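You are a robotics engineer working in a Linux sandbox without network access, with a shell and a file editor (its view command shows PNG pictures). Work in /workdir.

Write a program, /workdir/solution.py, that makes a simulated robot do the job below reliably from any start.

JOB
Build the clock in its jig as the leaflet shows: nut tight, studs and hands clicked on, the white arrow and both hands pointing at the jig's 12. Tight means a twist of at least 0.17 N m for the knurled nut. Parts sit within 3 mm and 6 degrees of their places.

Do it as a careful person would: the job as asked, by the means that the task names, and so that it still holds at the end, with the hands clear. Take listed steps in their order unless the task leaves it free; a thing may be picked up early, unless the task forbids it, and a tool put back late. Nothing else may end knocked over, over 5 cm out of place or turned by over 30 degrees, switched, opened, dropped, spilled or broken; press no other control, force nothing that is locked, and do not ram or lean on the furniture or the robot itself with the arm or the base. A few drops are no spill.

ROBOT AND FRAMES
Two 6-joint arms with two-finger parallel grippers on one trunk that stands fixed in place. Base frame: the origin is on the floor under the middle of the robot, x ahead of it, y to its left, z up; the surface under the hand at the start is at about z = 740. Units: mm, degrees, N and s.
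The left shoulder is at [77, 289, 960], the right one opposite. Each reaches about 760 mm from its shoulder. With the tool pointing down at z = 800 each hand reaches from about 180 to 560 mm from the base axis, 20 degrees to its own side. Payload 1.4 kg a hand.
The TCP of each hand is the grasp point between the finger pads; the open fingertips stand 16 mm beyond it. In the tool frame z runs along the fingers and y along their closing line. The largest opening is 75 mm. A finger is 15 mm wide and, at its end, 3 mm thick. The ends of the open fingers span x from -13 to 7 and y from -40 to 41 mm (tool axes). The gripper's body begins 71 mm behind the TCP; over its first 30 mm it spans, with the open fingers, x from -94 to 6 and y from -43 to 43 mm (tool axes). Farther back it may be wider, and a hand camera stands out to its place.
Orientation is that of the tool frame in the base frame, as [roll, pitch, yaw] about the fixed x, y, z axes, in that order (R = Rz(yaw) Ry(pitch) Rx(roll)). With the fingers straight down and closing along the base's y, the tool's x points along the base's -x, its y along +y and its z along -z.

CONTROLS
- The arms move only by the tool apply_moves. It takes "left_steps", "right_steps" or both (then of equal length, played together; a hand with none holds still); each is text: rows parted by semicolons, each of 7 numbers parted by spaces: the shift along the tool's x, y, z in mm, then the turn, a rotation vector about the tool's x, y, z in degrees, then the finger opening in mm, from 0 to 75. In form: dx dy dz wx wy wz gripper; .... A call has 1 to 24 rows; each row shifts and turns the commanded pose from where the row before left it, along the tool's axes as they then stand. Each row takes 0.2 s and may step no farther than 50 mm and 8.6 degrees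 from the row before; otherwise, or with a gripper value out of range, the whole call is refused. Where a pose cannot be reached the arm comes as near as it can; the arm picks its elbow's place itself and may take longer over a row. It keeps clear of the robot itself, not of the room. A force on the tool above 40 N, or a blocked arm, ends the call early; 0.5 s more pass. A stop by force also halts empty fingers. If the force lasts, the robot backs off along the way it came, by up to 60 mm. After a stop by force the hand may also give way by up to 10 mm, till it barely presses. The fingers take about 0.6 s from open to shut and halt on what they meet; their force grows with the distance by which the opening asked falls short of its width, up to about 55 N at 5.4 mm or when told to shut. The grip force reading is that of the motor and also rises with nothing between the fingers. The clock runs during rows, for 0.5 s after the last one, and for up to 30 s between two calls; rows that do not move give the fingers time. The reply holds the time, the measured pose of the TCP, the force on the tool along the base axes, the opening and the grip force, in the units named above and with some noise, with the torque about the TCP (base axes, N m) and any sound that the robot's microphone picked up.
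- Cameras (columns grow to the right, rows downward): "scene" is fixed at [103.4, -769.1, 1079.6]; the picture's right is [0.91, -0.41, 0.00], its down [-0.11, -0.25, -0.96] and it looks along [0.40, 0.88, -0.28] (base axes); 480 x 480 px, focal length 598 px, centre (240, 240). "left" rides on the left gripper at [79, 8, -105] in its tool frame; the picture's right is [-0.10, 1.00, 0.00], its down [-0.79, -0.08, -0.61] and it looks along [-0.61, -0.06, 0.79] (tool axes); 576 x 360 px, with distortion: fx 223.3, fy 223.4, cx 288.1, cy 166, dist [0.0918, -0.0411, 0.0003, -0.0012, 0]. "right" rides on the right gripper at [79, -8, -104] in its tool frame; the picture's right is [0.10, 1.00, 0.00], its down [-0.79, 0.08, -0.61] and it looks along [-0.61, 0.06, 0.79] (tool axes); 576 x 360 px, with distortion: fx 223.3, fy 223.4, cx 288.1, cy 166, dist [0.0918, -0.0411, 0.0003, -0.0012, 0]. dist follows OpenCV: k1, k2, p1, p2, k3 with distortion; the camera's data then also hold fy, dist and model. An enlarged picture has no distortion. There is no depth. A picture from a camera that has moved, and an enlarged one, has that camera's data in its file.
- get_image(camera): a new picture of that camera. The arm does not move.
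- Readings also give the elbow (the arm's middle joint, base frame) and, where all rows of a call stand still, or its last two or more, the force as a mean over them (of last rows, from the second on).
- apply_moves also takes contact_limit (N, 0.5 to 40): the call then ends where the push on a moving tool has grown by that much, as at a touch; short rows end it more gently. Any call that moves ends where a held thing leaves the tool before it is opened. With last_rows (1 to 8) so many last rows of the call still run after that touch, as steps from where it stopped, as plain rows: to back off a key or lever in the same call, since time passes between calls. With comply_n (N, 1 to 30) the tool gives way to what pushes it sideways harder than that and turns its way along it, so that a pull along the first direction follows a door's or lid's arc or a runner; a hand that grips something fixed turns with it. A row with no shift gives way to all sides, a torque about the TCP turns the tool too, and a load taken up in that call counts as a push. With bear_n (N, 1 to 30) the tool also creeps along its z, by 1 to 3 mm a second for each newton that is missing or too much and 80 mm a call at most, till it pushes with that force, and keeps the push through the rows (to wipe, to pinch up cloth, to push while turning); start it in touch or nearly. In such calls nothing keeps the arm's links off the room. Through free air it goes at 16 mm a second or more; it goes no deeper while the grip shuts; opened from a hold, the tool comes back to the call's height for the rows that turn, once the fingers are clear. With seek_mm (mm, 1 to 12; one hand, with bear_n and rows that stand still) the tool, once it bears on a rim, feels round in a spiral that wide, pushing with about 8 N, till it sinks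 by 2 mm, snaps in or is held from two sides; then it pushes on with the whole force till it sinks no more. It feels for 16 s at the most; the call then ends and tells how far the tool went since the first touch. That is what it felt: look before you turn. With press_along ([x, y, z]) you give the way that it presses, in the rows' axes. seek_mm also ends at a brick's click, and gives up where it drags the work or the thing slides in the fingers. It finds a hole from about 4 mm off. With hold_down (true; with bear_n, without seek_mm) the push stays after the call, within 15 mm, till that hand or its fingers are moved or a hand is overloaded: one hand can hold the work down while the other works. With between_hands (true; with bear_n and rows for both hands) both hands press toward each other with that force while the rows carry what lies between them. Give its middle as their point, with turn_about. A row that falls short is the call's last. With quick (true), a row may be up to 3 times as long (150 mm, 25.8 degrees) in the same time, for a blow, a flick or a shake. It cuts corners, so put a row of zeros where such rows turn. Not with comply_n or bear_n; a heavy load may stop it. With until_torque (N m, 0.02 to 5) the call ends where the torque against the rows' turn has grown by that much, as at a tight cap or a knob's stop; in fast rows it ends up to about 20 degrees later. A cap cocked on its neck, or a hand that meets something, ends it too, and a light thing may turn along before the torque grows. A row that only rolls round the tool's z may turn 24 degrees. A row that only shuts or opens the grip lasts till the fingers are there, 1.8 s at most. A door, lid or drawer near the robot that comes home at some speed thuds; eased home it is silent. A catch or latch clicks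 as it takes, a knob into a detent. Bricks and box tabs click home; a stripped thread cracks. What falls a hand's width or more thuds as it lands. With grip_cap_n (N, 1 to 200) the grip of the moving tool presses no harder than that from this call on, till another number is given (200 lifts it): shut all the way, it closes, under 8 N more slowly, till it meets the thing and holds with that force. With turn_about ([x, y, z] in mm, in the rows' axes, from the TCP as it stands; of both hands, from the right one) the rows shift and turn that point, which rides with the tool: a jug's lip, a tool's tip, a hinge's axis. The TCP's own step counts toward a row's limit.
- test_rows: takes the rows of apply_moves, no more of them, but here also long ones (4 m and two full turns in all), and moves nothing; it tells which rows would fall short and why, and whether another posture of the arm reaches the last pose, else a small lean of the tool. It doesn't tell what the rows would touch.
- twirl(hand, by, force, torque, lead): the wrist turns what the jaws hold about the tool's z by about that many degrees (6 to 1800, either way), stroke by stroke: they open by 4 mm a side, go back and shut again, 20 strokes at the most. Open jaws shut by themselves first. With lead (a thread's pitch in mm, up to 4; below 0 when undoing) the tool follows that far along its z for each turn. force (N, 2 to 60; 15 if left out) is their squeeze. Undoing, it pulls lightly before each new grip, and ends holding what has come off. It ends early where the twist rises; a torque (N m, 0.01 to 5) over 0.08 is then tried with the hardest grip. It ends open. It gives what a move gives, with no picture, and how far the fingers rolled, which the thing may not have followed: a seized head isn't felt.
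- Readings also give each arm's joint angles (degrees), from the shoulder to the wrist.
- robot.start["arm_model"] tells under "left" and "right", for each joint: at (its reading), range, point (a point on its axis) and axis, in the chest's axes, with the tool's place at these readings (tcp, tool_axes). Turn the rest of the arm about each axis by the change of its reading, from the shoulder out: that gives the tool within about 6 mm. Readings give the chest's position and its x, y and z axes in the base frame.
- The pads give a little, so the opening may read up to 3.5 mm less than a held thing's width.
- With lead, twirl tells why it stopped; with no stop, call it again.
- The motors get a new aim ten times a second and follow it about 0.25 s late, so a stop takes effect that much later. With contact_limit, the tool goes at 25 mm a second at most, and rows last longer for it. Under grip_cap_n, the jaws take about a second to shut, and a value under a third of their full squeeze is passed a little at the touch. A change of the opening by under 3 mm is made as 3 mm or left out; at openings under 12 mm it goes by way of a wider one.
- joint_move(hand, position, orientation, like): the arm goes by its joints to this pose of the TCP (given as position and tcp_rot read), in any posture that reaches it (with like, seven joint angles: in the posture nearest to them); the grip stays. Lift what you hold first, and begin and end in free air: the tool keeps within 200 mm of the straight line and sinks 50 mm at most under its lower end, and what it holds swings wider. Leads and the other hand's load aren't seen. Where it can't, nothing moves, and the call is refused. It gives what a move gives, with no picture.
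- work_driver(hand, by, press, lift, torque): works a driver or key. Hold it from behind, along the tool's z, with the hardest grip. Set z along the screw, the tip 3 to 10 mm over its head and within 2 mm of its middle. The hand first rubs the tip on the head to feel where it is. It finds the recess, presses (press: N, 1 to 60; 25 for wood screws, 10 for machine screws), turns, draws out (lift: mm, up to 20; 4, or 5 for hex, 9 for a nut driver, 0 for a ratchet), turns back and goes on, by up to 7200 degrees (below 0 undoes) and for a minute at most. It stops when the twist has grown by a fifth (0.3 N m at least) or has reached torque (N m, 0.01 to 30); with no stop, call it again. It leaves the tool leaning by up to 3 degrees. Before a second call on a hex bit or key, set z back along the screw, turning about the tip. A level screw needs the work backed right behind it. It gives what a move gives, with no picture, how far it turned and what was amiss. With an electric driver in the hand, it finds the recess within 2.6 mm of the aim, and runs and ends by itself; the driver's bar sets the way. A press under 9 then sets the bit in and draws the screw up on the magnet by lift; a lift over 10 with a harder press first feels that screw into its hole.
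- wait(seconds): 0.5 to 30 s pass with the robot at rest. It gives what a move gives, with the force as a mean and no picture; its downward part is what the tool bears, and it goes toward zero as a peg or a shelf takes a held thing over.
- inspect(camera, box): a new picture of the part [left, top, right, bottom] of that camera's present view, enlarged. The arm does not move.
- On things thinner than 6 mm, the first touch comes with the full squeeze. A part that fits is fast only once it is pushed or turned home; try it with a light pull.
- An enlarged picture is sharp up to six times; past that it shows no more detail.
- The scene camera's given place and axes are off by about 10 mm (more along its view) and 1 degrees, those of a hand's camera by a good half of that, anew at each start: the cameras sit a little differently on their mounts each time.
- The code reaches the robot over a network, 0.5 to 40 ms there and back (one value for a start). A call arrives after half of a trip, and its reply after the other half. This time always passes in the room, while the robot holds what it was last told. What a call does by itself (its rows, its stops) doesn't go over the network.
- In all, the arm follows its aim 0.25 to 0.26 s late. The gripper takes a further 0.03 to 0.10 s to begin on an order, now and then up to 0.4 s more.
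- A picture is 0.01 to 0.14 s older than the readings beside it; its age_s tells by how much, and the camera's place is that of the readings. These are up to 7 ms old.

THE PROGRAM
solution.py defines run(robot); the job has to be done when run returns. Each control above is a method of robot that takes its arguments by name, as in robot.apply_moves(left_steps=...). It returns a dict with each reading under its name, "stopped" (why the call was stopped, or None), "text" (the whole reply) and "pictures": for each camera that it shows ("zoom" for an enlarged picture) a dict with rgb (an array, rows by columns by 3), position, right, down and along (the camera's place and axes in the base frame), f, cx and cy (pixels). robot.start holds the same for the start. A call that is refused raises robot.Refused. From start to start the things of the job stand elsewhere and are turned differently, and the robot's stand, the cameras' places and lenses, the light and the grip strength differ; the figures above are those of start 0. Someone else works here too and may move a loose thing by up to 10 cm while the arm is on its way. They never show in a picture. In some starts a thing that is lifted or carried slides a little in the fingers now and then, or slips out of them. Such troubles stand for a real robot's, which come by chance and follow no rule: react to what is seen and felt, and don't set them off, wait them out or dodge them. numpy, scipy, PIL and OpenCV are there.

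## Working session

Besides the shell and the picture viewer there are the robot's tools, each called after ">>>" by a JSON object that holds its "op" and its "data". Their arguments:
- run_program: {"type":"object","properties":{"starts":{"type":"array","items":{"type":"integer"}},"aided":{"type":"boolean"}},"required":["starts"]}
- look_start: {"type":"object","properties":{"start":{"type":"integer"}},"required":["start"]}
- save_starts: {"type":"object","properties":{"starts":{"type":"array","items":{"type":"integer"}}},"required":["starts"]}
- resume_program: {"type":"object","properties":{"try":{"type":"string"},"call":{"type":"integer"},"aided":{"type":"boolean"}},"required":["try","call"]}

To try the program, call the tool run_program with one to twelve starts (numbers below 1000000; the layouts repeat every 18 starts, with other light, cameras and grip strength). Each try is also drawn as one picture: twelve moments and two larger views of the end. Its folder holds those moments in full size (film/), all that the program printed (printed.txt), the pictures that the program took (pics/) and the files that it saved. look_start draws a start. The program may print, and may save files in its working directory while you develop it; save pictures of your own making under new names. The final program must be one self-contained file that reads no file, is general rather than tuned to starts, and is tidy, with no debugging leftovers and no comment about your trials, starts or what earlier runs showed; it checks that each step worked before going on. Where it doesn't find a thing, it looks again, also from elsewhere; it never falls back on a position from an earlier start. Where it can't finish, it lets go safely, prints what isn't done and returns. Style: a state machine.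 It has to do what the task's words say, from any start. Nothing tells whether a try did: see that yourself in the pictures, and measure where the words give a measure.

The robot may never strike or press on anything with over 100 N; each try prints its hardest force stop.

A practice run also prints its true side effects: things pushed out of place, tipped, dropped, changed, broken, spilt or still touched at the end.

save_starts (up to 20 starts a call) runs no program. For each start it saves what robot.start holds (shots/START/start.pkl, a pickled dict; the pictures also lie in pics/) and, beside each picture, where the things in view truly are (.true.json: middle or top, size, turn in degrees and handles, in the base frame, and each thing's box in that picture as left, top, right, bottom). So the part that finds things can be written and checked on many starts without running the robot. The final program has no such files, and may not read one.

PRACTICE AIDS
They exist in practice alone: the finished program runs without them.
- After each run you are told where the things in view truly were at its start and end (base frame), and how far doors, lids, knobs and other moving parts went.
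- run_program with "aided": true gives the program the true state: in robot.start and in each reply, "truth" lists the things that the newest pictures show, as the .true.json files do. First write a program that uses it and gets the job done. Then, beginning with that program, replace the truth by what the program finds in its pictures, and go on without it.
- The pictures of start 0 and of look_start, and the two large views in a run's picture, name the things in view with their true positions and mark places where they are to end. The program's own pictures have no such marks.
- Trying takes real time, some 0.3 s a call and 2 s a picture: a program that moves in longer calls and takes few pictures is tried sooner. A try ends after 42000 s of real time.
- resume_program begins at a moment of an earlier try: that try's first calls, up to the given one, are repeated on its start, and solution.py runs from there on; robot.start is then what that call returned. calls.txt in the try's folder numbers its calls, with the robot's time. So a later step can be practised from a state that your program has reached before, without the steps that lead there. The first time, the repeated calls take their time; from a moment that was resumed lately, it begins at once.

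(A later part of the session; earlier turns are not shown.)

```bash
cd /workdir && wc -l src/*.py && cat build.sh && cat src/arm.py src/grip.py
```

```text
   284 src/arm.py
    51 src/calib.py
   222 src/cell.py
    74 src/dev.py
   254 src/face.py
   122 src/geo.py
   355 src/grip.py
   192 src/job.py
    54 src/kin.py
   102 src/models.py
   199 src/parts.py
   151 src/plan.py
    96 src/solid.py
   216 src/vision.py
  2372 total
#!/bin/bash
# build.sh final | build.sh exp/file.py [checkpoint]
cd /workdir
for p in $(cat src/ORDER); do cat src/$p.py; done > solution.py
if [ "$1" != final ]; then cat src/dev.py >> solution.py; echo "RESUME='${2:+/workdir/$2}'" >> solution.py; cat exp/h.py $1 >> solution.py; fi
python3 -m py_compile solution.py && (python3 -m pyflakes solution.py 2>/dev/null; wc -l solution.py)


# ---------------------------------------------------------------- arms

JOINT_RANGE = np.array([[-140, -80, 30, -86, -86, -116], [140, 112, 170, 86, 86, 116]], float)
SPARE = np.array([1.5, 1.5, 6, 1.5, 1.5, 1.5])               # beyond that range, for corrections
STIFFNESS = np.radians([80, 80, 80, 15, 10, 10])            # N m for each degree off the aim
FRICTION = np.array([0.3, 1.1, 0.8, 0.75, 0.5, 0.5])        # degrees by which a joint trails its aim
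DITHER = np.array([0.9, 2.4, 2.2, 2.6, 2.0, 1.8])           # a swing that frees each joint
FLEX = np.array([0, 0.04, 0.08, 0.3, 0.6, 0])               # degrees of sag for each N m
PLAY = np.array([0, 0, 0, 0.12, 0.07, 0])
STRIDE = np.array([6, 6, 6, 6, 6, 7.5])                     # degrees in a row, on the way
TUCKED = np.array([12, 92, 70, 0])                          # the middle joints of an arm that is drawn in
SHOULDER = np.eye(6)[1]
TOOL = shift(44, 0, 166.3)
# How far a reading may be off: joint offsets, the camera's mount, the shift and lean of the foot.
ERROR_SPREAD = np.array([1, 1, 1, 3, 3, 3, 5, 5, 5, 0.6, 0.6, 0.6, 8, 8, 8, 0.6, 1])


def links(joints):
    """The frames of the six joints and of the tool, from the arm's foot."""
    a, b, c, d, e, f = joints
    steps = [rz(a), shift(20) @ ry(b), shift(z=264) @ ry(c), shift(-60, 0, 245) @ ry(d),
             shift(z=74) @ rx(e), rz(f), TOOL]
    return np.array(list(itertools.accumulate(steps, np.matmul)))


def joint_axes(frames):
    return frames[range(6), :3, [2, 1, 1, 1, 0, 2]]


def joints_for(tools, least_elbow=15):
    """The joints that bring the tool to each of these poses, or as near as the stretched arm gets."""
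    x, y, z = np.moveaxis(tools[..., :3, 3] - tools[..., :3, :3] @ at(TOOL), -1, 0)
    swing = np.arctan2(y, x)
    first, second, third = np.moveaxis(tools[..., :3, :3], (-2, -1), (0, 1))
    out, across = np.cos(swing) * first + np.sin(swing) * second, np.cos(swing) * second - np.sin(swing) * first
    pitch = np.arctan2(out[2], third[2]) % (2 * np.pi)
    flange = np.cos(pitch) * out - np.sin(pitch) * third
    ahead, above = np.hypot(x, y) - 20 - 74 * np.sin(pitch), z - 74 * np.cos(pitch)
    upper, fore, crook = 264, np.hypot(60, 245), np.arctan2(60, 245)
    bend = np.arccos(np.clip((ahead ** 2 + above ** 2 - upper ** 2 - fore ** 2) / (2 * upper * fore), -1, 1))
    bend = np.maximum(bend, np.radians(least_elbow) - crook)
    shoulder = np.arctan2(ahead, above) - np.arctan2(fore * np.sin(bend), upper + fore * np.cos(bend))
    return np.degrees(np.stack([swing, shoulder, bend + crook, pitch - shoulder - bend - crook,
                                -np.arcsin(np.clip(across[2], -1, 1)), np.arctan2(-flange[1], flange[0])], axis=-1))


def sag(joints):
    """How far the arm's own weight bends each joint beyond its motor."""
    frames = links(joints)
    places = frames[:, :3, 3]
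    masses = np.array([0, 1.4, 1.0, 0.45, 1.1, 0])[:, None]
    middles = (places[:-1] + places[1:]) / 2
    middles[3:5] = places[3:5] + [[50], [70]] * frames[3:5, :3, 2]
    beyond = np.cumsum(np.c_[masses * middles, masses][::-1], axis=0)[::-1]
    levers, axes = beyond[:, :3] - beyond[:, 3:] * places[:6], joint_axes(frames)
    torques = 9.81e-3 * (levers[:, 0] * axes[:, 1] - levers[:, 1] * axes[:, 0])
    return FLEX * torques + PLAY * np.tanh(torques / 0.05)


def room(joints):
    """Degrees left to the nearest end of a joint."""
    return np.minimum(joints - JOINT_RANGE[0], JOINT_RANGE[1] - joints).min(axis=-1)


class Arm:
    """One arm: its readings, the aim of its motors, and the errors found in its readings."""

    def __init__(self, robot, side):
        self.robot, self.side = robot, side
        self.outward = 1 if side == 'left' else -1
        self.foot = shift(60, 300 * self.outward, 960)
        self.errors, self.load, self.snaps = np.zeros(len(ERROR_SPREAD)), None, 0
        self.take(robot.start)
        self.aim, self.opening, self.bias, self.gain = self.joints, OPEN, np.zeros(6), 0.7
        self.lens = robot.start['pictures'][side]
        self.mount = inverse(self.as_read(self.joints)) @ camera_pose(self.lens)
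        self.offsets = 0.01 * np.eye(6, 7)

    def take(self, reply):
        pose = shift(*reply[self.side + '_position'])
        pose[:3, :3] = Rotation.from_euler('xyz', reply[self.side + '_tcp_rot'], degrees=True).as_matrix()
        self.joints = joints_for(inverse(self.foot) @ pose)
        self.gap = reply[self.side + '_finger_gap']
        self.force = np.array(reply.get(self.side + '_mean force', reply[self.side + '_wrist_force']))
        self.torque = np.array(reply[self.side + '_wrist_torque'])
        self.listen(reply)

    def heed(self, picture):
        """Takes the pose from a picture, less its steady offset against the readings (by least squares)."""
        tool = camera_pose(picture) @ inverse(self.mount)
        terms = np.c_[tool[:3, :3], np.eye(3)]
        self.offsets += terms.T @ np.c_[terms, at(self.as_read(self.joints)) - at(tool)]
        offset = terms @ np.linalg.solve(self.offsets[:, :6], self.offsets[:, 6])
        self.joints = joints_for(inverse(self.foot) @ shift(*offset) @ tool)

    def listen(self, reply):
        """Counts the parts that are heard to snap in, less those that pop out again."""
        self.snaps += reply.get('text', '').count('snap') - reply.get('text', '').count('pop')
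        return reply

    def as_read(self, joints):
        return self.foot @ links(joints)[-1]

    def true_foot(self):
        return self.foot @ from_step([*self.errors[12:], 0])

    def true_mount(self):
        return self.mount @ from_step(self.errors[6:12])

    def pose(self, joints=None):
        """Where the tool truly is at these readings."""
        joints = self.joints if joints is None else joints
        return self.true_foot() @ links(joints + self.errors[:6] + sag(joints))[-1]

    def camera(self, joints=None):
        return self.pose(joints) @ self.true_mount()

    def solve_roughly(self, poses):
        elbow = JOINT_RANGE[0, 2] - SPARE[2] + self.errors[2]
        return joints_for(inverse(self.true_foot()) @ poses, elbow) - self.errors[:6]

    def solve(self, pose):
        """The readings at which the tool truly has this pose."""
        joints = self.solve_roughly(pose)
        return joints - sag(joints)

    def look(self, point=None, width=None, masked=True):
        """A picture of about that many mm round the point; without a point, the whole view."""
        size = np.array(self.lens['rgb'].shape[1::-1], float)
        middle = half = size / 2
        if point is not None:
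            local = apply(inverse(self.camera()), point)
            flat = local[:2] / max(local[2], 10)
            square = min(flat @ flat, 1.5)
            flat *= 1 + self.lens['dist'][0] * square + self.lens['dist'][1] * square ** 2
            half = size / 2 * np.clip(self.lens['f'] * width / max(local[2], 10) / size[1], 1 / 6, 1)
            middle = np.clip(self.lens['f'] * flat + [self.lens['cx'], self.lens['cy']], half, size - half)
        box = [round(float(edge)) for edge in (*(middle - half), *(middle + half))]
        picture = self.listen(self.robot.inspect(camera=self.side, box=box))['pictures']['zoom']
        self.heed(picture)
        view = View(self, picture)
        if masked:
            view.cover(gripper(round(self.gap)), view.tool, 2 + view.focal / 300)
        return view

    def rows(self, path):
        """The rows that take the aim through these joints."""
        rows, start = [], self.aim
        for end in path:
            for count in itertools.count(1 + int(np.abs(end - start).max() / 8)):
                poses = [self.as_read(joints) for joints in np.linspace(start, end, count + 1)]
                steps = np.array([to_step(inverse(a) @ b) for a, b in zip(poses, poses[1:])])
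                if (np.linalg.norm(steps.reshape(-1, 2, 3), axis=2) < [40, 8]).all():
                    break
            rows += [' '.join(f'{value:.4f}' for value in (*step, self.opening)) for step in steps]
            start = end
        return rows

    def trunk_room(self, joints, gap):
        own = [apply(self.as_read(joints), gripper(round(gap)).cloud), apply(self.foot @ links(joints)[3], WRIST.cloud)]
        return TRUNK.distance(np.vstack(own)).min()

    def off_trunk(self, joints):
        """These joints, or else near ones that the robot does not refuse for coming too close to its trunk."""
        room_at = functools.partial(self.trunk_room, gap=max(self.gap, self.opening))
        for _ in range(10):
            if room_at(joints) > 5.5:
                break
            tool = links(joints)[-1]
            joints = max(joints_for(shift(2) @ tool), joints_for(raised(tool, 2)), key=room_at)
        return joints

    def send(self, path, **options):
        path = np.clip([self.off_trunk(joints) for joints in path], JOINT_RANGE[0] - SPARE, JOINT_RANGE[1] + SPARE)
        rows = self.rows(path)
        for first in range(0, len(rows), 24):
            steps = {self.side + '_steps': '; '.join(rows[first:first + 24])}
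            reply = self.robot.apply_moves(**steps, **options)
            self.take(reply)
            if reply['stopped'] or 'out of reach' in reply['text']:
                self.anchor()
                raise Trouble(f"the {self.side} arm was stopped: {reply['stopped'] or 'out of reach'}")
        self.aim = np.array(path[-1])

    def anchor(self):
        """Sets the aim of the motors to where the arm is, so that it is known again."""
        self.aim = self.joints
        pose = self.as_read(self.aim)
        angles = Rotation.from_matrix(pose[:3, :3]).as_euler('xyz', degrees=True)
        try:
            self.take(self.robot.joint_move(hand=self.side, position=at(pose).tolist(), orientation=angles.tolist()))
        except self.robot.Refused:
            pass

    def jacobian(self, joints):
        """The shift of the fingertips for each degree of each joint."""
        frames = links(joints + self.errors[:6])
        return np.radians(np.cross(joint_axes(frames), apply(frames[-1], [0, 0, 16]) - frames[:6, :3, 3]))

    def lean(self, joints, force):
        """How far the aim must lie beyond the joints for the fingertips to push with this force."""
        return np.degrees(self.jacobian(joints)) @ force / 1000 / STIFFNESS

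    def swing(self, joints):
        """A swing of all joints beyond their friction that hardly moves the fingertips."""
        signs = np.array([(1, *rest) for rest in itertools.product(BOTH, repeat=5)])
        shifts = signs * (DITHER - FRICTION) @ self.jacobian(joints)
        return DITHER * signs[np.linalg.norm(shifts, axis=1).argmin()]

    def set_opening(self, opening, **options):
        self.opening = float(np.clip(opening, 0, OPEN))
        self.send([self.aim] * 3, **options)

    def relax(self):
        """Stops pushing."""
        self.send([self.joints + self.bias])

    def way(self, pose, floor, tuck):
        """A path to the pose that keeps the gripper above the floor and draws the arm in by a share."""
        goal = self.solve(pose)
        path = []
        for share in np.linspace(0, 1, 2 + int(np.abs((goal - self.aim) / STRIDE).max() + 6 * tuck)):
            joints = self.aim + share * (goal - self.aim)
            joints[1:5] += tuck * np.sin(np.pi * share) * (TUCKED - joints[1:5])
            between = self.pose(joints)
            short = floor - lowest(between, gripper(OPEN).corners)
            path.append(self.solve(raised(between, short)) if short > 0 else joints)
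        return path + [goal]

    def travel(self, path):
        self.send(path + path[-1:])
        self.anchor()
        self.bias, self.gain = np.zeros(6), 0.7

    def glide(self, pose, step=10):
        """Goes along a straight line, by that many mm a row."""
        start = self.pose(self.aim - self.bias)
        whole = to_step(inverse(start) @ pose)
        shares = np.linspace(0, 1, 2 + int(np.linalg.norm(whole) / step))[1:]
        self.send([self.solve(start @ from_step(share * whole)) + self.bias for share in shares])

    def learn(self, pose):
        """Takes a share of this miss into the bias; the share shrinks as the misses average out."""
        miss = self.solve(pose) - self.joints
        self.bias = self.bias + self.gain * miss / max(1, np.abs(miss).max() / 2.5)
        self.gain = max(0.3, self.gain / (1 + self.gain))

    def settle(self, pose, force=(0, 0, 0), swings=9):
        """Goes straight to a near pose in fading swings, which leave each joint amid its friction."""
        start, goal = self.aim, self.solve(pose) + self.bias
        swing = self.swing(goal)
        goal = goal + self.lean(goal, force)
        lead = int(np.linalg.norm(to_step(inverse(self.as_read(start)) @ self.as_read(goal))) / 6)
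        self.send([start + (goal - start) * min(1, (i + lead + 1) / (lead + 1))
                   + swing * (-1) ** i * min(1, 1 - i / swings) for i in range(-lead, swings + 1)])

    def reach(self, pose, level=1.0, upright=1.5, tries=4):
        """Settles at the pose till the readings agree with it within these distances."""
        for _ in range(tries):
            self.settle(pose)
            self.learn(pose)
            miss = apply(self.pose(), TIP[0]) - apply(pose, TIP[0])
            if np.hypot(*miss[:2]) < level and abs(miss[2]) < upright:
                break

    def arc_over(self, pose, height):
        """The pose that high over this one from which the shoulder alone lowers the tool into it."""
        joints = self.solve(pose)
        return self.pose(joints + SHOULDER * height / self.jacobian(joints)[1, 2])

    def lower(self, height):
        """Sinks to that height, or onto what is in the way, while all joints but the shoulder stick."""
        turn = (height - self.pose()[2, 3]) / self.jacobian(self.joints)[1, 2]
        turn += (self.joints + self.bias + FRICTION - self.aim)[1]
        self.send([self.aim + SHOULDER * part for part in np.linspace(0, turn, 2 + int(abs(turn) / 0.5))[1:]])

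    def stir(self, pose, down, side, turns=3):
        """Pushes down at the pose while a fading push goes round and round it."""
        goal = self.solve(pose) + self.bias
        swing, count = self.swing(goal), 7 * turns
        self.send([goal + self.lean(goal, apply(rz(360 / 7 * i), [side * (1 - (i / count) ** 2), 0, -down]))
< truncated lines 306-355 >
...follow(self, pose, radius):
        """Sees where the part lies now, and shifts the pose of the tool along with it."""
        match = self.look(self.part.pose, radius, [radius / 2, radius / 2, 1.3, 0.3, 0.3, 1], SAME)
        if match.seen < 0.3:
            return pose
        if match.score < 0.4 * self.kind.plain or match.weakest < 0.15:
            raise Trouble(f'the {self.kind.name} has moved')
        moved = shift(*at(match.pose) - at(self.part.pose))
        self.part.pose = moved @ self.part.pose
        return moved @ pose

    def pick(self):
        arm, part, kind = self.arm, self.part, self.kind
        pose = part.pose @ inverse(self.planned)
        to_floor = abs(lowest(pose, TIP) - lowest(part.pose, kind.shape.corners)) < 1
        arm.set_opening(kind.opening)
        self.cell.go(arm, over(pose))
        arm.reach(over(pose, 22), tries=1)
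        pose = self.follow(pose, 8)
        for _ in range(3):
            arm.reach(arm.arc_over(pose, 6 * to_floor), 1.5, 3 if to_floor else 1.5, 6)
            before, pose = pose, self.follow(pose, 4)
            if np.linalg.norm(at(pose) - at(before)) < 2:
                break
        if to_floor:
            arm.lower(pose[2, 3] - 3)
        arm.set_opening(0, grip_cap_n=kind.squeeze)
        if not self.holding(2.4 if kind in STUDS else 4):
            raise Lost(f'the fingers missed the {kind.name}')
        self.held = self.taken = shift(*(at(inverse(arm.pose()) @ part.pose) - at(self.planned)) * [1, 0, 1]) @ self.planned
        arm.load = part
        arm.glide(over(pose), 7)

    def placing(self, grasp, place):
        """The tool's pose that puts the part, as it is now held, to this place: upright if the arm allows."""
        swing = to_step(self.planned @ inverse(self.held))
        for share in (1, 0.75) if self.kind.pointed and grasp.rest.base else (1, 0.6, 0.3, 0):
            if grasp.rest.base and abs(swing[4]) > 25:
                break
            pose = grasp.pose @ from_step(share * swing)
            pose = shift(*apply(place, self.kind.foot) - apply(pose @ self.held, self.kind.foot)) @ pose
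            sunk = lowest(place, self.kind.body) - min(lowest(pose @ self.held, self.kind.body), lowest(pose, TIP))
            pose = raised(pose, 0 if grasp.rest.base else sunk)
            if share == 0 or all(self.cell.free(self.arm, raised(pose, height), self.arm.gap, 0)
                                 for height in (2.5, self.kind.entry + 12)):
                return pose
        raise Trouble(f'the {self.kind.name} has turned too far between the fingers')

    def lay(self, grasp):
        """Sets the part down on a flat top."""
        self.cell.go(self.arm, over(grasp.pose))
        self.watch()
        pose = self.placing(grasp, grasp.rest.pose)
        self.arm.reach(self.arm.arc_over(pose, 8), 2, 3, 2)
        self.arm.lower(pose[2, 3] - 2)

    def work_in(self, goal):
        """Wiggles the part down as far as it goes; returns how far it is left above its seat."""
        arm, before = self.arm, np.inf
        height = arm.pose()[2, 3] - goal[2, 3]
        while height < before - 2.5:
            before = height
            arm.settle(raised(goal, max(height - 8, -3)), swings=6)
            if arm.pose()[2, 3] - goal[2, 3] > max(before - 2.5, self.kind.home - 1.5):
                arm.stir(raised(goal, before - 1), 3, 3)
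            height = arm.pose()[2, 3] - goal[2, 3]
            if height < self.kind.home:
                return 0
        return height

    def seen_against(self, base):
        """The held part's pose as seen against the place that it was aimed at."""
        self.watch(2)
        return inverse(self.cell.refit(self.arm, base) @ self.place) @ self.part.pose

    def feel_in(self, goal, base):
        """Stirs a part that has landed near its hole or pin; tells whether it is then seen to be on."""
        arm, kind = self.arm, self.kind
        stirs, side = (1, 2.5) if kind in STUDS else (4, 1.2)
        for left in range(stirs, -1, -1):
            seen = self.seen_against(base)
            off = np.hypot(*apply(seen, kind.foot)[:2])
            if self.snapped() or off < min(4.5, 2 * (kind.home - seen[2, 3])):
                return self.snapped() or not kind.pointed or abs(yaw_of(seen)) < 2.5
            if off > (5 if kind in STUDS or seen[2, 3] < kind.entry - 6 else 2.3) or not left:
                return False
            arm.stir(raised(goal, max(arm.pose()[2, 3] - goal[2, 3], 3)), 2.7, side)

    def play(self, face):
        """How far the tip of the shaft is seen to lean off the middle of the face."""
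        guess = face @ shift(z=PLATE_TOP - POST_TOP - 1)
        view = self.cell.look(self.arm, SPINDLE, guess, 0, self.cell.jig.mounted[0])
        match = locate(view, SPINDLE, [guess], 2.5, [1, 1, 0.5, 0.1, 0.1, 0.1])
        return shift(*at(inverse(guess) @ match.pose)[:2]) if match.score > 0.5 and match.seen > 0.15 else SAME

    def land(self, grasp, goal, place):
        """Takes aim from above the last goal and lowers the part onto its place; returns the new goal."""
        arm, kind, lead = self.arm, self.kind, 4 * self.kind.slides
        arm.reach(raised(goal, kind.entry + 11 + 3 * (kind in HANDS)), tries=1)
        self.watch()
        frame = self.cell.refit(arm, grasp.rest.base)
        self.place = self.play(frame) @ place if kind in HANDS else place
        goal = self.placing(grasp, frame @ self.place)
        arm.reach(arm.arc_over(raised(goal, kind.entry - lead), 7 + lead), 0.8, 3, 2)
        arm.lower(goal[2, 3] + kind.entry - (3 if kind is MOVEMENTS else 5 if kind in HANDS else 7))
        return goal

    def take_off(self, goal):
        pose = self.arm.pose()
        self.arm.glide(raised(pose, max(goal[2, 3] + self.kind.entry - pose[2, 3], 0) + 8), 5)

    def touch_off(self, grasp, goal, place):
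        """Stands a stud on its peg beside the hole; returns the hole's place as the camera would judge it."""
        base = grasp.rest.base
        goal = self.land(grasp, goal, shift(*-7 * unit(at(place)[:2])) @ place)
        excess = np.clip(self.seen_against(base)[2, 3] + self.kind.foot[2], -6, 6)
        ray = unit(at(self.part.pose) - at(self.arm.camera())) @ base.pose[:3, :3]
        doubt = ray * ray[2] + 0.2 * UP
        self.take_off(goal)
        return shift(*doubt * excess / doubt[2]) @ place

    def insert(self, grasp):
        """Brings the part into its hole or onto the shaft, by eye and then by feel."""
        kind, base = self.kind, grasp.rest.base
        goal, place = grasp.pose, inverse(base.pose) @ grasp.rest.pose
        self.cell.go(self.arm, raised(goal, kind.entry + 25))
        doubtful = self.part.balked or goal[2, 0] > 0.4     # the camera looks along the peg
        for attempt in range(9):
            if kind in STUDS and attempt == (0 if doubtful else 3):
                place = self.touch_off(grasp, goal, place)
            goal = self.land(grasp, goal, place)
            if self.feel_in(goal, base) if kind.snaps else self.work_in(goal) <= (kind.entry - 5) * kind.slides:
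                return goal
            self.take_off(goal)
        raise Trouble(f'the {kind.name} does not find its place on the {base.name}')

    def press(self, goal, most):
        """Pushes ever harder till the part is heard to snap."""
        for force in range(7, most + 1, 4):
            if not self.snapped():
                self.arm.settle(goal, (0, 0, -force), 3)
        self.arm.glide(goal)

    def release(self):
        arm = self.arm
        arm.relax()
        if arm.load:
            self.part.pose, arm.load = arm.pose() @ self.held, None
        arm.set_opening(self.kind.opening)

    def let_go(self):
        self.release()
        self.arm.glide(over(self.arm.pose()), 7)

    def press_again(self, base, place):
        """Takes hold of a part that is at its place on the base, and presses it home."""
        arm, hold = self.arm, place @ inverse(self.planned)
        arm.set_opening(self.kind.opening)
        self.cell.go(arm, over(base.pose @ hold))
        arm.reach(raised(base.pose @ hold, 22), tries=1)
        goal = self.cell.refit(arm, base) @ hold
        arm.reach(raised(goal, 2))
        arm.set_opening(0, grip_cap_n=self.kind.squeeze)
        if self.holding(2.4):
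            self.press(goal, 31)
        self.let_go()

    def unhook(self, goal):
        """Lifts a ring that hangs on the shoulder of the thread and lets it slide down anew."""
        arm, shoulder = self.arm, raised(goal, self.kind.entry + THREAD_TOP - PIN_TOP)
        arm.reach(raised(shoulder, -5))
        arm.set_opening(0, grip_cap_n=self.kind.squeeze)
        found = self.holding()
        if found:
            arm.settle(raised(shoulder, 6))
        self.let_go()
        return found


class Fitter:
    """Brings loose parts to their seats, one grasp at a time, and looks at the outcome of each."""

    def __init__(self, cell):
        self.cell, self.finder, self.planner = cell, Finder(cell), Planner(cell)

    def loose(self, kind):
        return [part for part in self.finder.parts(kind) if not part.seated]

    def look_for(self, kind, near, most=30):
        count = len(self.loose(kind))
        self.finder.search([kind], near, lambda: len(self.loose(kind)) > count, most)

    def misfit(self, arm, part, base, place, turns=()):
        """How the part lies against its place on the base, as a step; None if no side shows it there."""
        guess = self.cell.refit(arm, base) @ place
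        view = self.cell.look(arm, part.shape, guess, 12, part)
        axes = shift(*at(guess)) @ rz(bearing(at(guess) - at(view.eye)))
        spread = [1.5, 1.5, 2, 1.5, 1.5, 4] if part.kind.pointed else [0.1, 0.7, 2, 0.1, 0.1, 4]
        match = best_of(fit(view, part.shape, raised(guess, height) @ rz(yaw), spread, belief=raised(axes, height))
                        for height in (0, 2, -2, 4) for yaw in ((0, -5, 5) if part.kind.pointed else (0,)))
        if match.score > 0.4 * part.kind.plain:
            return to_step(inverse(guess) @ match.pose)
        if not turns:
            return None
        self.cell.face_toward(arm, at(guess), 230, turns[0], 10)
        return self.misfit(arm, part, base, place, turns[1:])

    def slide_home(self, grip, base, place, goal):
        """Frees a part that hangs on the shaft; tells whether it is seen to be home."""
        for _ in range(7):
            if grip.kind.is_home(self.misfit(grip.arm, grip.part, base, place)):
                return True
            if not (grip.kind.slides and grip.unhook(goal)):
                break
        return grip.kind.is_home(self.misfit(grip.arm, grip.part, base, place, SIDES))

    def snap_home(self, grip, base, place, grasp):
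        """Presses a part again till it is heard to snap, a stud from other sides too; tells whether it is home."""
        part = grip.part
        for attempt in range(4):
            if grip.snapped():
                return True
            step = self.misfit(grasp.arm, part, base, place, SIDES)
            if step is None or attempt == 3:
                break
            part.pose = base.pose @ place
            grasp = self.press_home(part, base, None if attempt and part.kind in STUDS else grasp) or grasp
        return part.kind.is_home(step)

    def press_home(self, part, base, grasp=None):
        """Presses once more on a part in its seat, with this grasp or else a new one, which it returns."""
        for grasp in [grasp] if grasp else self.planner.route(part, [Rest(part.pose, base)])[-1:]:
            self.planner.mishaps.append(grasp.pose)
            Grip(self.cell, part, grasp).press_again(base, inverse(base.pose) @ part.pose)
        return grasp

    def seat(self, grip, leave):
        """Puts the held part into its seat, lets go, and makes sure that it is home."""
        part, base = grip.part, leave.rest.base
        place = inverse(base.pose) @ leave.rest.pose
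        goal = grip.insert(leave)
        if part.kind.snaps:
            grip.press(goal, 23)
        grip.let_go()
        if self.snap_home(grip, base, place, leave) if part.kind.snaps else self.slide_home(grip, base, place, goal):
            part.pose, part.seated, part.score = base.pose @ place, True, 1.0
            base.mounted.append(part)
        part.balked = not part.seated

    def transfer(self, part, take, leave):
        """One grasp: takes the part from where it lies and leaves it at the next rest."""
        grip = Grip(self.cell, part, take)
        try:
            grip.pick()
            if leave.rest.base is None:
                grip.lay(leave)
            elif leave.rest.base is self.cell.tray:
                grip.insert(leave)
            else:
                return self.seat(grip, leave)
        except Trouble as trouble:
            print(f'Trying again: {trouble}.')
            self.planner.mishaps.append(leave.pose if take.arm.load else take.pose)
            if take.arm.load and grip.holding():
                take.arm.glide(over(take.arm.pose()), 7)
                grip.lay(take)
            if isinstance(trouble, Displaced):
                raise
        grip.let_go()

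    def choose(self, kind, near):
        """The most promising loose part of this kind."""
        if not self.loose(kind):
            self.look_for(kind, near)
        if not self.loose(kind):
            raise Trouble(f'no loose {kind.name} is to be seen')
        return max(self.loose(kind), key=lambda part: part.score - lean_of(part.pose) / 300)

    def next_grasp(self, part, goals):
        """Plans the next grasp, and looks closely whether the part lies as the plan takes it to."""
        for _ in range(3):
            route, expected = self.planner.route(part, goals), part.pose
            if not self.finder.examine(route[0].arm if route else self.cell.nearer(part.middle()), part):
                return []
            if alike(part.kind, part.pose, expected):
                break
        return self.planner.route(part, goals)[:2]

    def install(self, kind, base, places):
        """Seats one part of this kind at one of the places on the base, and returns it."""
        part = self.choose(kind, at(self.cell.tray.pose))
        for _ in range(14):
            grasps = self.next_grasp(part, [Rest(base.pose @ place, base) for place in places])
            if grasps:
                self.transfer(part, *grasps)
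                if part.seated:
                    return part
            else:
                part.score -= 0.5
                self.look_for(kind, part.middle(), 0 if part in self.cell.things else 3)
                part = self.choose(kind, part.middle())
        raise Trouble(f'no grasp brings a {kind.name} to its place')


def alike(kind, pose, other):
    """Whether two sightings of a part agree on how it lies."""
    return np.abs(pose - other)[:3, [0, 2] if kind.pointed else [2]].max() < 0.3
```

```bash
cd /workdir && cat src/cell.py src/parts.py
```

```text
# ---------------------------------------------------------------- the table and what stands on it

CARRY = TABLE + 105         # above everything that stands on the table

Landmark = collections.namedtuple('Landmark', 'shape height yaws')
LANDMARKS = {
    'tray': Landmark(TRAY, 0, range(-28, 29, 4)),
    'jig': Landmark(JIG, 0, range(0, 360, 6)),
    'face': Landmark(FACE, STAND_TOP, range(0, 30, 5)),
    'stand': Landmark(STAND, 0, range(-90, 90, 4)),
    'leaflet': Landmark(LEAFLET, 0, range(-24, 25, 3)),
}


class Displaced(Trouble):
    """A big thing is not where it was last seen."""


class Thing:
    """Something on the table, where it was last seen, and what is mounted on it."""

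    def __init__(self, name, shape, pose):
        self.name, self.shape, self.pose, self.mounted = name, shape, pose, []
        self.score = 1.0        # how well it was made out

    def move(self, pose):
        for thing in self.mounted:
            thing.move(pose @ inverse(self.pose) @ thing.pose)
        self.pose = pose

    def distance(self, points):
        return self.shape.distance(apply(inverse(self.pose), points))

    def studs(self):
        return [thing for thing in self.mounted if thing.shape in (QUARTER_STUD, HOUR_STUD)]

    def figure(self):
        """Its shape together with the studs on it, as they hide its holes."""
        studs = [(round(stud.shape.corners[0, 0]), *at(inverse(self.pose) @ stud.pose)[:2].round(1))
                 for stud in self.studs()]
        return studded_face(*studs) if studs else self.shape


class Cell:
    """Both arms and the things between which they move."""

    def __init__(self, robot):
        self.left, self.right = self.arms = [Arm(robot, side) for side in ('left', 'right')]
        self.calibration = Calibration(self.arms)
        self.things = []
        self.tray = self.jig = self.face = self.stand = self.leaflet = None

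    def snaps(self):
        return sum(arm.snaps for arm in self.arms)

    def nearer(self, point):
        return self.left if point[1] > 20 else self.right

    def support(self, points):
        """The height of the top on which a loose part would lie at each point."""
        heights = np.full(len(points), TABLE)
        for thing in (self.tray, self.jig, self.face, self.stand):
            local = apply(inverse(thing.pose), points)
            for solid in thing.shape.solids:
                local[:, 2] = top = solid.corners[-1, 2]
                heights = np.maximum(heights, (solid.distance(local) < 0.01) * (thing.pose[2, 3] + top))
        return heights

    def clearance(self, shape, pose, but=()):
        """The least distance between this shape and anything else."""
        points = apply(pose, shape.cloud)
        least = points[:, 2].min() - TABLE
        for thing in self.things:
            near = np.linalg.norm(points - apply(thing.pose, thing.shape.middle), axis=1) < thing.shape.radius + 30
            if near.any() and thing not in but:
                inside = shape.distance(apply(inverse(pose) @ thing.pose, thing.shape.cloud)).min()
                least = min(least, min(inside, thing.distance(points[near]).min()) - 15 * (thing is self.leaflet))
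        return least

    def clear(self, arm, joints, gap, margin, but=()):
        """Whether the arm at these joints has that much room round the gripper."""
        return (arm.trunk_room(joints, gap) > 7 and arm.outward * joints[0] > -72
                and self.clearance(gripper(round(gap)), arm.pose(joints), [*but, arm.load]) >= margin
                and self.clearance(WRIST, arm.true_foot() @ links(joints + arm.errors[:6])[3]) >= 12)

    def free(self, arm, pose, gap, margin, but=()):
        joints = arm.solve(pose)
        return room(joints) >= 0 and self.clear(arm, joints, gap, margin, but)

    def take_to(self, arm, pose, floor=CARRY):
        for tuck in (0, 0.3, 0.6, 1):
            path = arm.way(pose, floor, tuck)
            if all(self.clear(arm, joints, arm.gap, 8) for joints in path[1:-2]):
                break
        arm.travel(path)

    def park(self, arm):
        rest = shift(230, 470 * arm.outward, 990) @ pointing(45 * arm.outward, 0)
        if np.linalg.norm(at(arm.pose()) - at(rest)) > 60:
            self.take_to(arm, rest, CARRY + 20)

    def go(self, arm, pose, floor=CARRY):
        """Takes this arm to the pose, once the other one is out of its way."""
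        self.park(self.right if arm is self.left else self.left)
        self.take_to(arm, pose, floor)

    def viewpoint(self, arm, point, distance, turn=0, tilt=0, roll=0):
        """A pose in which the camera faces the point, as nearly as it can from the given side."""
        straight, nearer = bearing(point - at(arm.foot)), np.array([[max(point[0] - 80, 155), *point[1:]]])
        changes = itertools.product(range(-120, 121, 15), range(-55, 51, 5), range(0, 241, 40))
        for more_turn, more_tilt, farther in sorted(changes, key=lambda c: abs(c[0]) / 2 + abs(c[1]) + c[2] / 4):
            axes = pointing(straight + turn + more_turn, tilt + more_tilt) @ rx(roll)
            pose = shift(*point) @ axes @ shift(*(np.array([0.4, 0, -0.92]) * (distance + farther) - at(arm.mount)))
            if (pose[2, 3] > CARRY and room(arm.solve_roughly(pose)) > 0
                    and not TRUNK.hides(nearer, at(pose @ arm.mount)).any() and self.free(arm, pose, OPEN, 20)):
                return pose
        raise Trouble(f'the {arm.side} camera has no view of {np.round(point)}')

    def face_toward(self, arm, point, *side):
        arm.opening = OPEN
        self.go(arm, self.viewpoint(arm, point, *side))

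    def look(self, arm, shape, pose, margin, but=None):
        """A picture of this shape's place that knows which other things stand in front of it."""
        view = arm.look(apply(pose, shape.middle), 2 * (shape.radius + margin))
        others = [thing for thing in self.things if not but or thing not in (but, *but.studs())]
        for thing in others + [Thing('trunk', TRUNK, SAME)]:
            local = inverse(thing.pose)
            points, eye = apply(local @ pose, shape.cloud), apply(local, at(view.eye))
            view.screens += [(solid, thing.pose) for solid in thing.shape.solids if solid.hides(points, eye, 0.6).any()]
        return view

    def refit(self, arm, thing, radius=8, yaws=(0,)):
        """Where a big thing stands as this arm sees it now, which cancels what is left of its errors."""
        view = self.look(arm, thing.shape, thing.pose, radius - 0.1 * thing.shape.radius, thing)
        match = locate(view, thing.figure(), [thing.pose @ rz(yaw) for yaw in yaws], radius, [4, 4, 3, 1, 1, 2], 2)
        if match.score < 0.42 or match.seen < 0.2:
            raise Displaced(f'the {thing.name} is not where it was')
        thing.move(level(match.pose, thing.pose[2, 3]))
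        return match.pose


# ---------------------------------------------------------------- survey

def sight_fingers(cell, arm):
    """Finds how the camera sits on its mount from a picture of the open fingers."""
    arm.opening = OPEN
    for x, y in ((330, 330), (380, 150), (300, 430)):
        cell.go(arm, shift(x, y * arm.outward, CARRY + 50) @ pointing(0, 0))
        view = arm.look(apply(arm.pose(), [7, 0, 0]), 85, masked=False)
        guesses = [shift(*view.eye[:3, 2] * depth) @ view.tool for depth in range(-21, 22, 3)]
        match = locate(view, OPEN_FINGERS, guesses, 20, ERROR_SPREAD[6:12], slide=view.eye)
        if match.score > 0.62:
            return cell.calibration.add(view, None, match)
    raise Trouble(f'the {arm.side} camera does not make out its fingers')


def discover(cell, arm, name, near, but=None):
    """Looks over the table, from one place after another, till the landmark shows."""
    shape, height, yaws = LANDMARKS[name]
    wide = shape in (LEAFLET, STAND)
    spread = [20, 20, 3, 0.5, 0.5, 5] if wide else [20, 20, 15, 4, 4, 5]
    for x, y, turn in ((0, 0, 0), (-60, -130, 20), (-60, 130, -20), (90, 0, 50), (0, -300, 0), (0, 300, 0)):
        spot = shift(near[0] + x, near[1] + y, TABLE + height)
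        cell.face_toward(arm, at(spot), 430, turn, 20 * (shape is LEAFLET))
        view = cell.look(arm, shape, spot, 1000, but)
        match = locate(view, shape, [spot @ rz(yaw) for yaw in yaws], 200, spread, 10)
        view = cell.look(arm, shape, match.pose, 10, but)
        match = best_of(fit(view, shape, match.pose @ rz(yaw), spread, (12, 10, 8, 6, 4, 3, 2, 2))
                        for yaw in range(0, 360, 90 if shape is JIG else 360))
        if match.score > (0.45 if shape is LEAFLET else 0.55) and match.seen > (0.28 if wide or but else 0.6):
            return view, match
    raise Trouble(f'the {name} is nowhere to be seen')


def add_landmark(cell, arm, name, near):
    view, match = discover(cell, arm, name, near)
    thing = Thing(name, LANDMARKS[name].shape, level(match.pose, TABLE + LANDMARKS[name].height))
    cell.things.append(thing)
    if thing.shape not in (LEAFLET, STAND):
        cell.calibration.add(view, thing, match)
    return thing


def sight(cell, arm, thing, *sides):
    """More pictures of a landmark, to calibrate the arm by; each side is distance, turn, tilt and roll."""
    for side in sides:
        middle = apply(thing.pose, thing.shape.middle / 2)
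        cell.face_toward(arm, middle, *side)
        view = arm.look(middle, 250)
        match = locate(view, thing.shape, [thing.pose @ rz(yaw) for yaw in (0, -4, -2, 2, 4)], 45, [10, 10, 10, 3, 3, 3])
        match = fit(view, thing.shape, match.pose, [10, 10, 10, 3, 3, 3])
        if match.score > 0.55 and match.seen > 0.5:
            cell.calibration.add(view, thing, match)


def survey(cell):
    """Finds the landmarks, working outward from the jig, and calibrates both arms on them."""
    left, right = cell.arms
    cell.things, cell.calibration = [], Calibration(cell.arms)
    for arm in cell.arms:
        arm.anchor()
    sight_fingers(cell, left)
    cell.jig = add_landmark(cell, left, 'jig', at(left.foot) + [440, -110, 0])
    sight(cell, left, cell.jig, (330, 40, 10))
    cell.face = add_landmark(cell, left, 'face', at(cell.jig.pose) + [-40, 320, 0])
    cell.leaflet = add_landmark(cell, left, 'leaflet', at(cell.jig.pose) + [200, 0, 0])
    sight(cell, left, cell.face, (230, 80, 0, 10), (280, -30, -15, -10), (220, -70, 25))
    cell.stand = add_landmark(cell, left, 'stand', at(cell.face.pose))
    sight(cell, left, cell.jig, (230, -90, 5, 10), (220, -20, 30, -10), (300, 10, -15), (230, 90, 15))
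    cell.tray = add_landmark(cell, left, 'tray', at(cell.jig.pose) + [-100, -280, 0])
    sight(cell, left, cell.tray, (240, 60, 10), (240, -50, 20))
    sight_fingers(cell, right)
    view, match = discover(cell, right, 'tray', at(cell.tray.pose), cell.tray)
    cell.calibration.add(view, cell.tray, match)
    sight(cell, right, cell.tray, (300, 50, 10), (230, 100, 5, 10), (260, 20, -20, -10), (220, -30, 25), (230, -95, 10))
    sight(cell, right, cell.jig, (260, -40, 20), (260, 40, 20))
    for arm in cell.arms:
        if cell.calibration.agreeing(arm) < 6:
            raise Trouble(f'the pictures of the {arm.side} camera do not agree')


# ---------------------------------------------------------------- loose parts

@dataclasses.dataclass(eq=False)
class Kind:
    name: str
    shape: Shape
    colour: tuple           # in Lab
    width: float            # between the fingers
    low: float              # height of the fingertips above its underside
    squeeze: float
    entry: float            # how far above its seat it first meets the hole or the shaft
    home: float             # how far above its seat it is surely in
    proud: float            # how far above its seat it may be left
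    count: int = 1
    leans: tuple = (0,)     # the ways in which it can lie
    pointed: bool = False   # it has a 12 of its own
    snaps: bool = False
    plain: float = 1.0      # how well its outline shows on the dark movement

    @property
    def body(self):
        return self.shape.solids[0].corners

    @property
    def middle(self):
        return (self.body.min(axis=0) + self.body.max(axis=0)) / 2

    @property
    def foot(self):
        return self.shape.corners[:, 2].min() * UP

    @property
    def slides(self):
        """Whether it slides down the shaft by itself."""
        return not (self.snaps or self.pointed)

    @property
    def opening(self):
        return self.width + 14

    def stances(self):
        """Its poses on a flat top, with the middle of its body over the origin."""
        poses = [rz(yaw) @ ry(lean) @ shift(*-self.middle) for lean in self.leans
                 for yaw in range(0, 360, 8 if self.pointed else 20 if lean % 180 else 360)]
        return [raised(pose, -lowest(pose, self.shape.corners)) for pose in poses]

    def stance(self, pose):
        """The yaw and the lean of a part, taken as one of its ways of lying if that is near."""
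        lean = min(self.leans, key=lambda lean: abs(lean - lean_of(pose)))
        if abs(lean - lean_of(pose)) > 12 and not self.pointed:
            lean = 5 * round(lean_of(pose) / 5)
        return bearing(pose[:, 2]) if lean % 180 else bearing(pose[:, 1]) - 90, lean

    def lying(self, pose, yaw, lean):
        """The pose with this yaw and lean that keeps the middle of the body where it is."""
        return shift(*apply(pose, self.middle)) @ rz(yaw) @ ry(lean) @ shift(*-self.middle)

    def merit(self, match):
        return match.evidence * match.score * (0.75 if self.stance(match.pose)[1] % 90 else 1)

    def is_home(self, step):
        return step is not None and step[2] < self.proud and np.hypot(*step[3:5]) < 3.5

    def has_colour(self, tint, leeway=1.0):
        chroma, wanted = np.hypot(*tint[1:]), np.hypot(*self.colour[1:])
        if wanted < 20:
            return chroma < 17 * leeway and abs(tint[0] - self.colour[0]) < 50 * leeway
        return chroma > 0.45 * wanted / leeway and abs(bearing(tint[1:]) - bearing(self.colour[1:])) < 22 * leeway


WHITE, BRASS = (100, 0, 2), (80, 0, 54)
MOVEMENTS = Kind('movement', MOVEMENT, (15, 0, -2), 8, 23, 50, NEST_TOP - PLATE_TOP, 4.5, 3, pointed=True)
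GASKETS = Kind('gasket', GASKET, (50, 0, -8), 26.5, -3, 18, 40, 16, 3, plain=0.75)
WASHERS = Kind('washer', WASHER, BRASS, 24, -3.5, 20, 30, 8, 3)
NUTS = Kind('nut', NUT, WHITE, 21.5, 2.5, 40, 22, 3, 6.5, leans=(0, 90))
QUARTER_STUDS = Kind('quarter stud', QUARTER_STUD, BRASS, 16, 3, 40, PEG, 3.5, 0.7, 4, (0, 40, 90, 180), snaps=True)
HOUR_STUDS = Kind('hour stud', HOUR_STUD, WHITE, 12, 3, 40, PEG, 3.5, 0.7, 8, (0, 50, 90, 180), snaps=True)
HOUR_HANDS = Kind('hour hand', HOUR_HAND, (68, 30, 46), 15, 3, 40, 16, 5, 0.7, pointed=True, snaps=True)
MINUTE_HANDS = Kind('minute hand', MINUTE_HAND, (92, -22, 68), 15, 3, 40, 7, 4.5, 0.7, pointed=True, snaps=True)
STUDS, HANDS = (QUARTER_STUDS, HOUR_STUDS), (HOUR_HANDS, MINUTE_HANDS)
KINDS = (MOVEMENTS, *HANDS, GASKETS, WASHERS, NUTS, *STUDS)


class Part(Thing):
    def __init__(self, kind, match):
        super().__init__(kind.name, kind.shape, match.pose)
        self.kind, self.score = kind, match.score
        self.seated = self.balked = False

    def middle(self):
        return apply(self.pose, self.kind.middle)


class Finder:
    """Finds the loose parts, and tells how each one lies."""

    def __init__(self, cell):
        self.cell = cell
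        self.sides = collections.deque([(0, -10), (50, 5), (-50, 5)])

    def parts(self, kind):
        return [thing for thing in self.cell.things if thing.shape is kind.shape]

    def guesses(self, kind, spot):
        cell = self.cell
        poses = [shift(*spot[:2], cell.support([spot])[0]) @ stance for stance in kind.stances()]
        holes = [cell.tray.pose @ hole for hole in RACK_HOLES] + [cell.face.pose @ hole for hole in FACE_HOLES]
        for hole in holes:
            if kind in STUDS and apart(at(hole), spot) < 9:
                poses[0] = shift(*spot[:2], hole[2, 3])
        return poses

    def recognise(self, arm, kind, spot, radius, part=None):
        """The best fit of a part of this kind near the spot, if it is good enough."""
        guesses = ([part.pose] if part else []) + self.guesses(kind, spot)
        view = self.cell.look(arm, kind.shape, guesses[0], radius + 8 + 30 * kind.pointed, part)
        spread = [4, 4, 5, 8, 8, 6] if kind is MOVEMENTS else [4, 4, 1, 0.3, 0.3, 6]
        step = max(1.1, radius / 13)
        starts = scan(view, kind.shape, guesses, radius, step, 5, SAME)
        for guess in (*guesses[:2], guesses[-1]):
            starts += scan(view, kind.shape, [guess], radius, step, 1, SAME)
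        match = max((fit(view, kind.shape, start, spread) for start in starts + guesses[:1]), key=kind.merit)
        if kind is not MOVEMENTS and 0.3 < match.score < 0.75:
            match = max(match, *self.slanted(view, kind, match.pose), key=kind.merit)
        if kind is MOVEMENTS:
            pose = fit(view, kind.shape, match.pose, spread, (20, 15, 10, 7, 5, 3)).pose
            match = fit(view, kind.shape, view.facing(pose, LETTERING, 90, SPINDLE)[0], spread)
        return match if self.credible(view, kind, match, 0.4 if part else 0.7) else None

    @staticmethod
    def slanted(view, kind, pose):
        """Fits near this pose at any slant, as the part may be propped up on something."""
        leans = [] if kind.pointed else range(20, min(max(kind.leans) + 50, 180), 20)
        guesses = [pose] + [kind.lying(pose, yaw, lean) for lean in leans for yaw in range(0, 360, 20)]
        for start in [pose] + scan(view, kind.shape, guesses, 4, 0.8, 4, SAME):
            free = fit(view, kind.shape, start, [4, 4, 2, 25, 25, 10], (10, 10, 7, 7, 5, 3)).pose
            yield fit(view, kind.shape, kind.lying(free, *kind.stance(free)), [4, 4, 1, 0.3, 0.3, 6])

    @staticmethod
    def credible(view, kind, match, seen):
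        odd = 0.12 * (kind.stance(match.pose)[1] % 90 > 0)
        return (match.score > (0.57 if kind.pointed else 0.47) + odd and match.weakest > 0.28 + odd and match.seen > seen
                and kind.has_colour(view.tint(apply(match.pose, kind.body))))

    def rivals(self, point, margin):
        """The things that are thought to take up this point."""
        return [thing for thing in self.cell.things
                if thing.distance([point])[0] < (margin if isinstance(thing, Part) else -1)]

    def add(self, arm, kind, spot):
        """Notes a part that is made out near the spot, in place of what was made out there less well."""
        cell = self.cell
        match = self.recognise(arm, kind, spot, 4 + 0.7 * kind.shape.radius)
        if match and np.ptp(cell.support([spot, Part(kind, match).middle()])) > 2:
            match = max(match, self.recognise(arm, kind, Part(kind, match).middle(), 10) or match, key=kind.merit)
        if match:
            rivals = self.rivals(Part(kind, match).middle(), 3)
            if all(rival.score < match.score for rival in rivals):
                cell.things = [thing for thing in cell.things if thing not in rivals] + [Part(kind, match)]

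    def examine(self, arm, part):
        """Looks closely where the part was last seen, steeply if it lay on its side; forgets it if it is gone."""
        for turn, tilt in ((0, -10 if part.kind.stance(part.pose)[1] % 180 else 10), (50 * arm.outward, 15)):
            self.cell.face_toward(arm, part.middle(), 210, turn + self.sides[0][0] / 2, tilt)
            if match := self.recognise(arm, part.kind, part.middle(), 18, part):
                part.pose = match.pose
                break
        if not match or sum(apart(other.middle(), part.middle()) < 8 for other in self.parts(part.kind)) > 1:
            self.cell.things.remove(part)
        return part in self.cell.things

    def comb(self, arm, point, kinds):
        """Takes a closer look at each spot round the point that has the colour of a missing part."""
        view = arm.look(point, 250)
        view.cover(LEAFLET, self.cell.leaflet.pose, 8)
        for kind in kinds:
            size, height = np.ptp(kind.body[:, 0]) / 2, kind.middle[2] + 3
            for pixel in view.blobs(kind.colour, (size + 2) * view.scale(point))[:16]:
                ray = np.array([view.ground(pixel, TABLE + height + rise) for rise in range(50, -1, -1)])
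                spot = ray[np.argmax(self.cell.support(ray) > ray[:, 2] - height - 0.5)]
                if (len(self.parts(kind)) < kind.count + 2 * (kind in STUDS) and spot[0] > 130
                        and all(rival.score < 0.6 and rival.shape is not kind.shape for rival in self.rivals(spot, 4))
                        and kind.has_colour(view.tint(spot + circle(0.7 * size, 0)), 1.15)):
                    self.add(arm, kind, spot)

    def search(self, kinds, near, enough, most=30):
        """Combs the table patch by patch, outward from the given point, till there are enough parts."""
        cell, (turn, tilt) = self.cell, self.sides[0]
        self.sides.rotate()
        patches = [apply(cell.tray.pose, [x, y, 0]) for x in (-45, 160) for y in range(-180, 800, 200)]
        patches += [apply(cell.tray.pose, [310, y, 0]) for y in (-180, 20)]
        patches = [[*near[:2], TABLE]] + [patch for patch in patches if apart(patch, near) > 50]
        for point in np.array(sorted(patches, key=lambda patch: apart(patch, near))[:most]):
            if not enough():
                arm = cell.nearer(point)
                cell.face_toward(arm, point, 330, turn - bearing(point - at(arm.foot)) / 2, tilt)
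                self.comb(arm, point, kinds)
```

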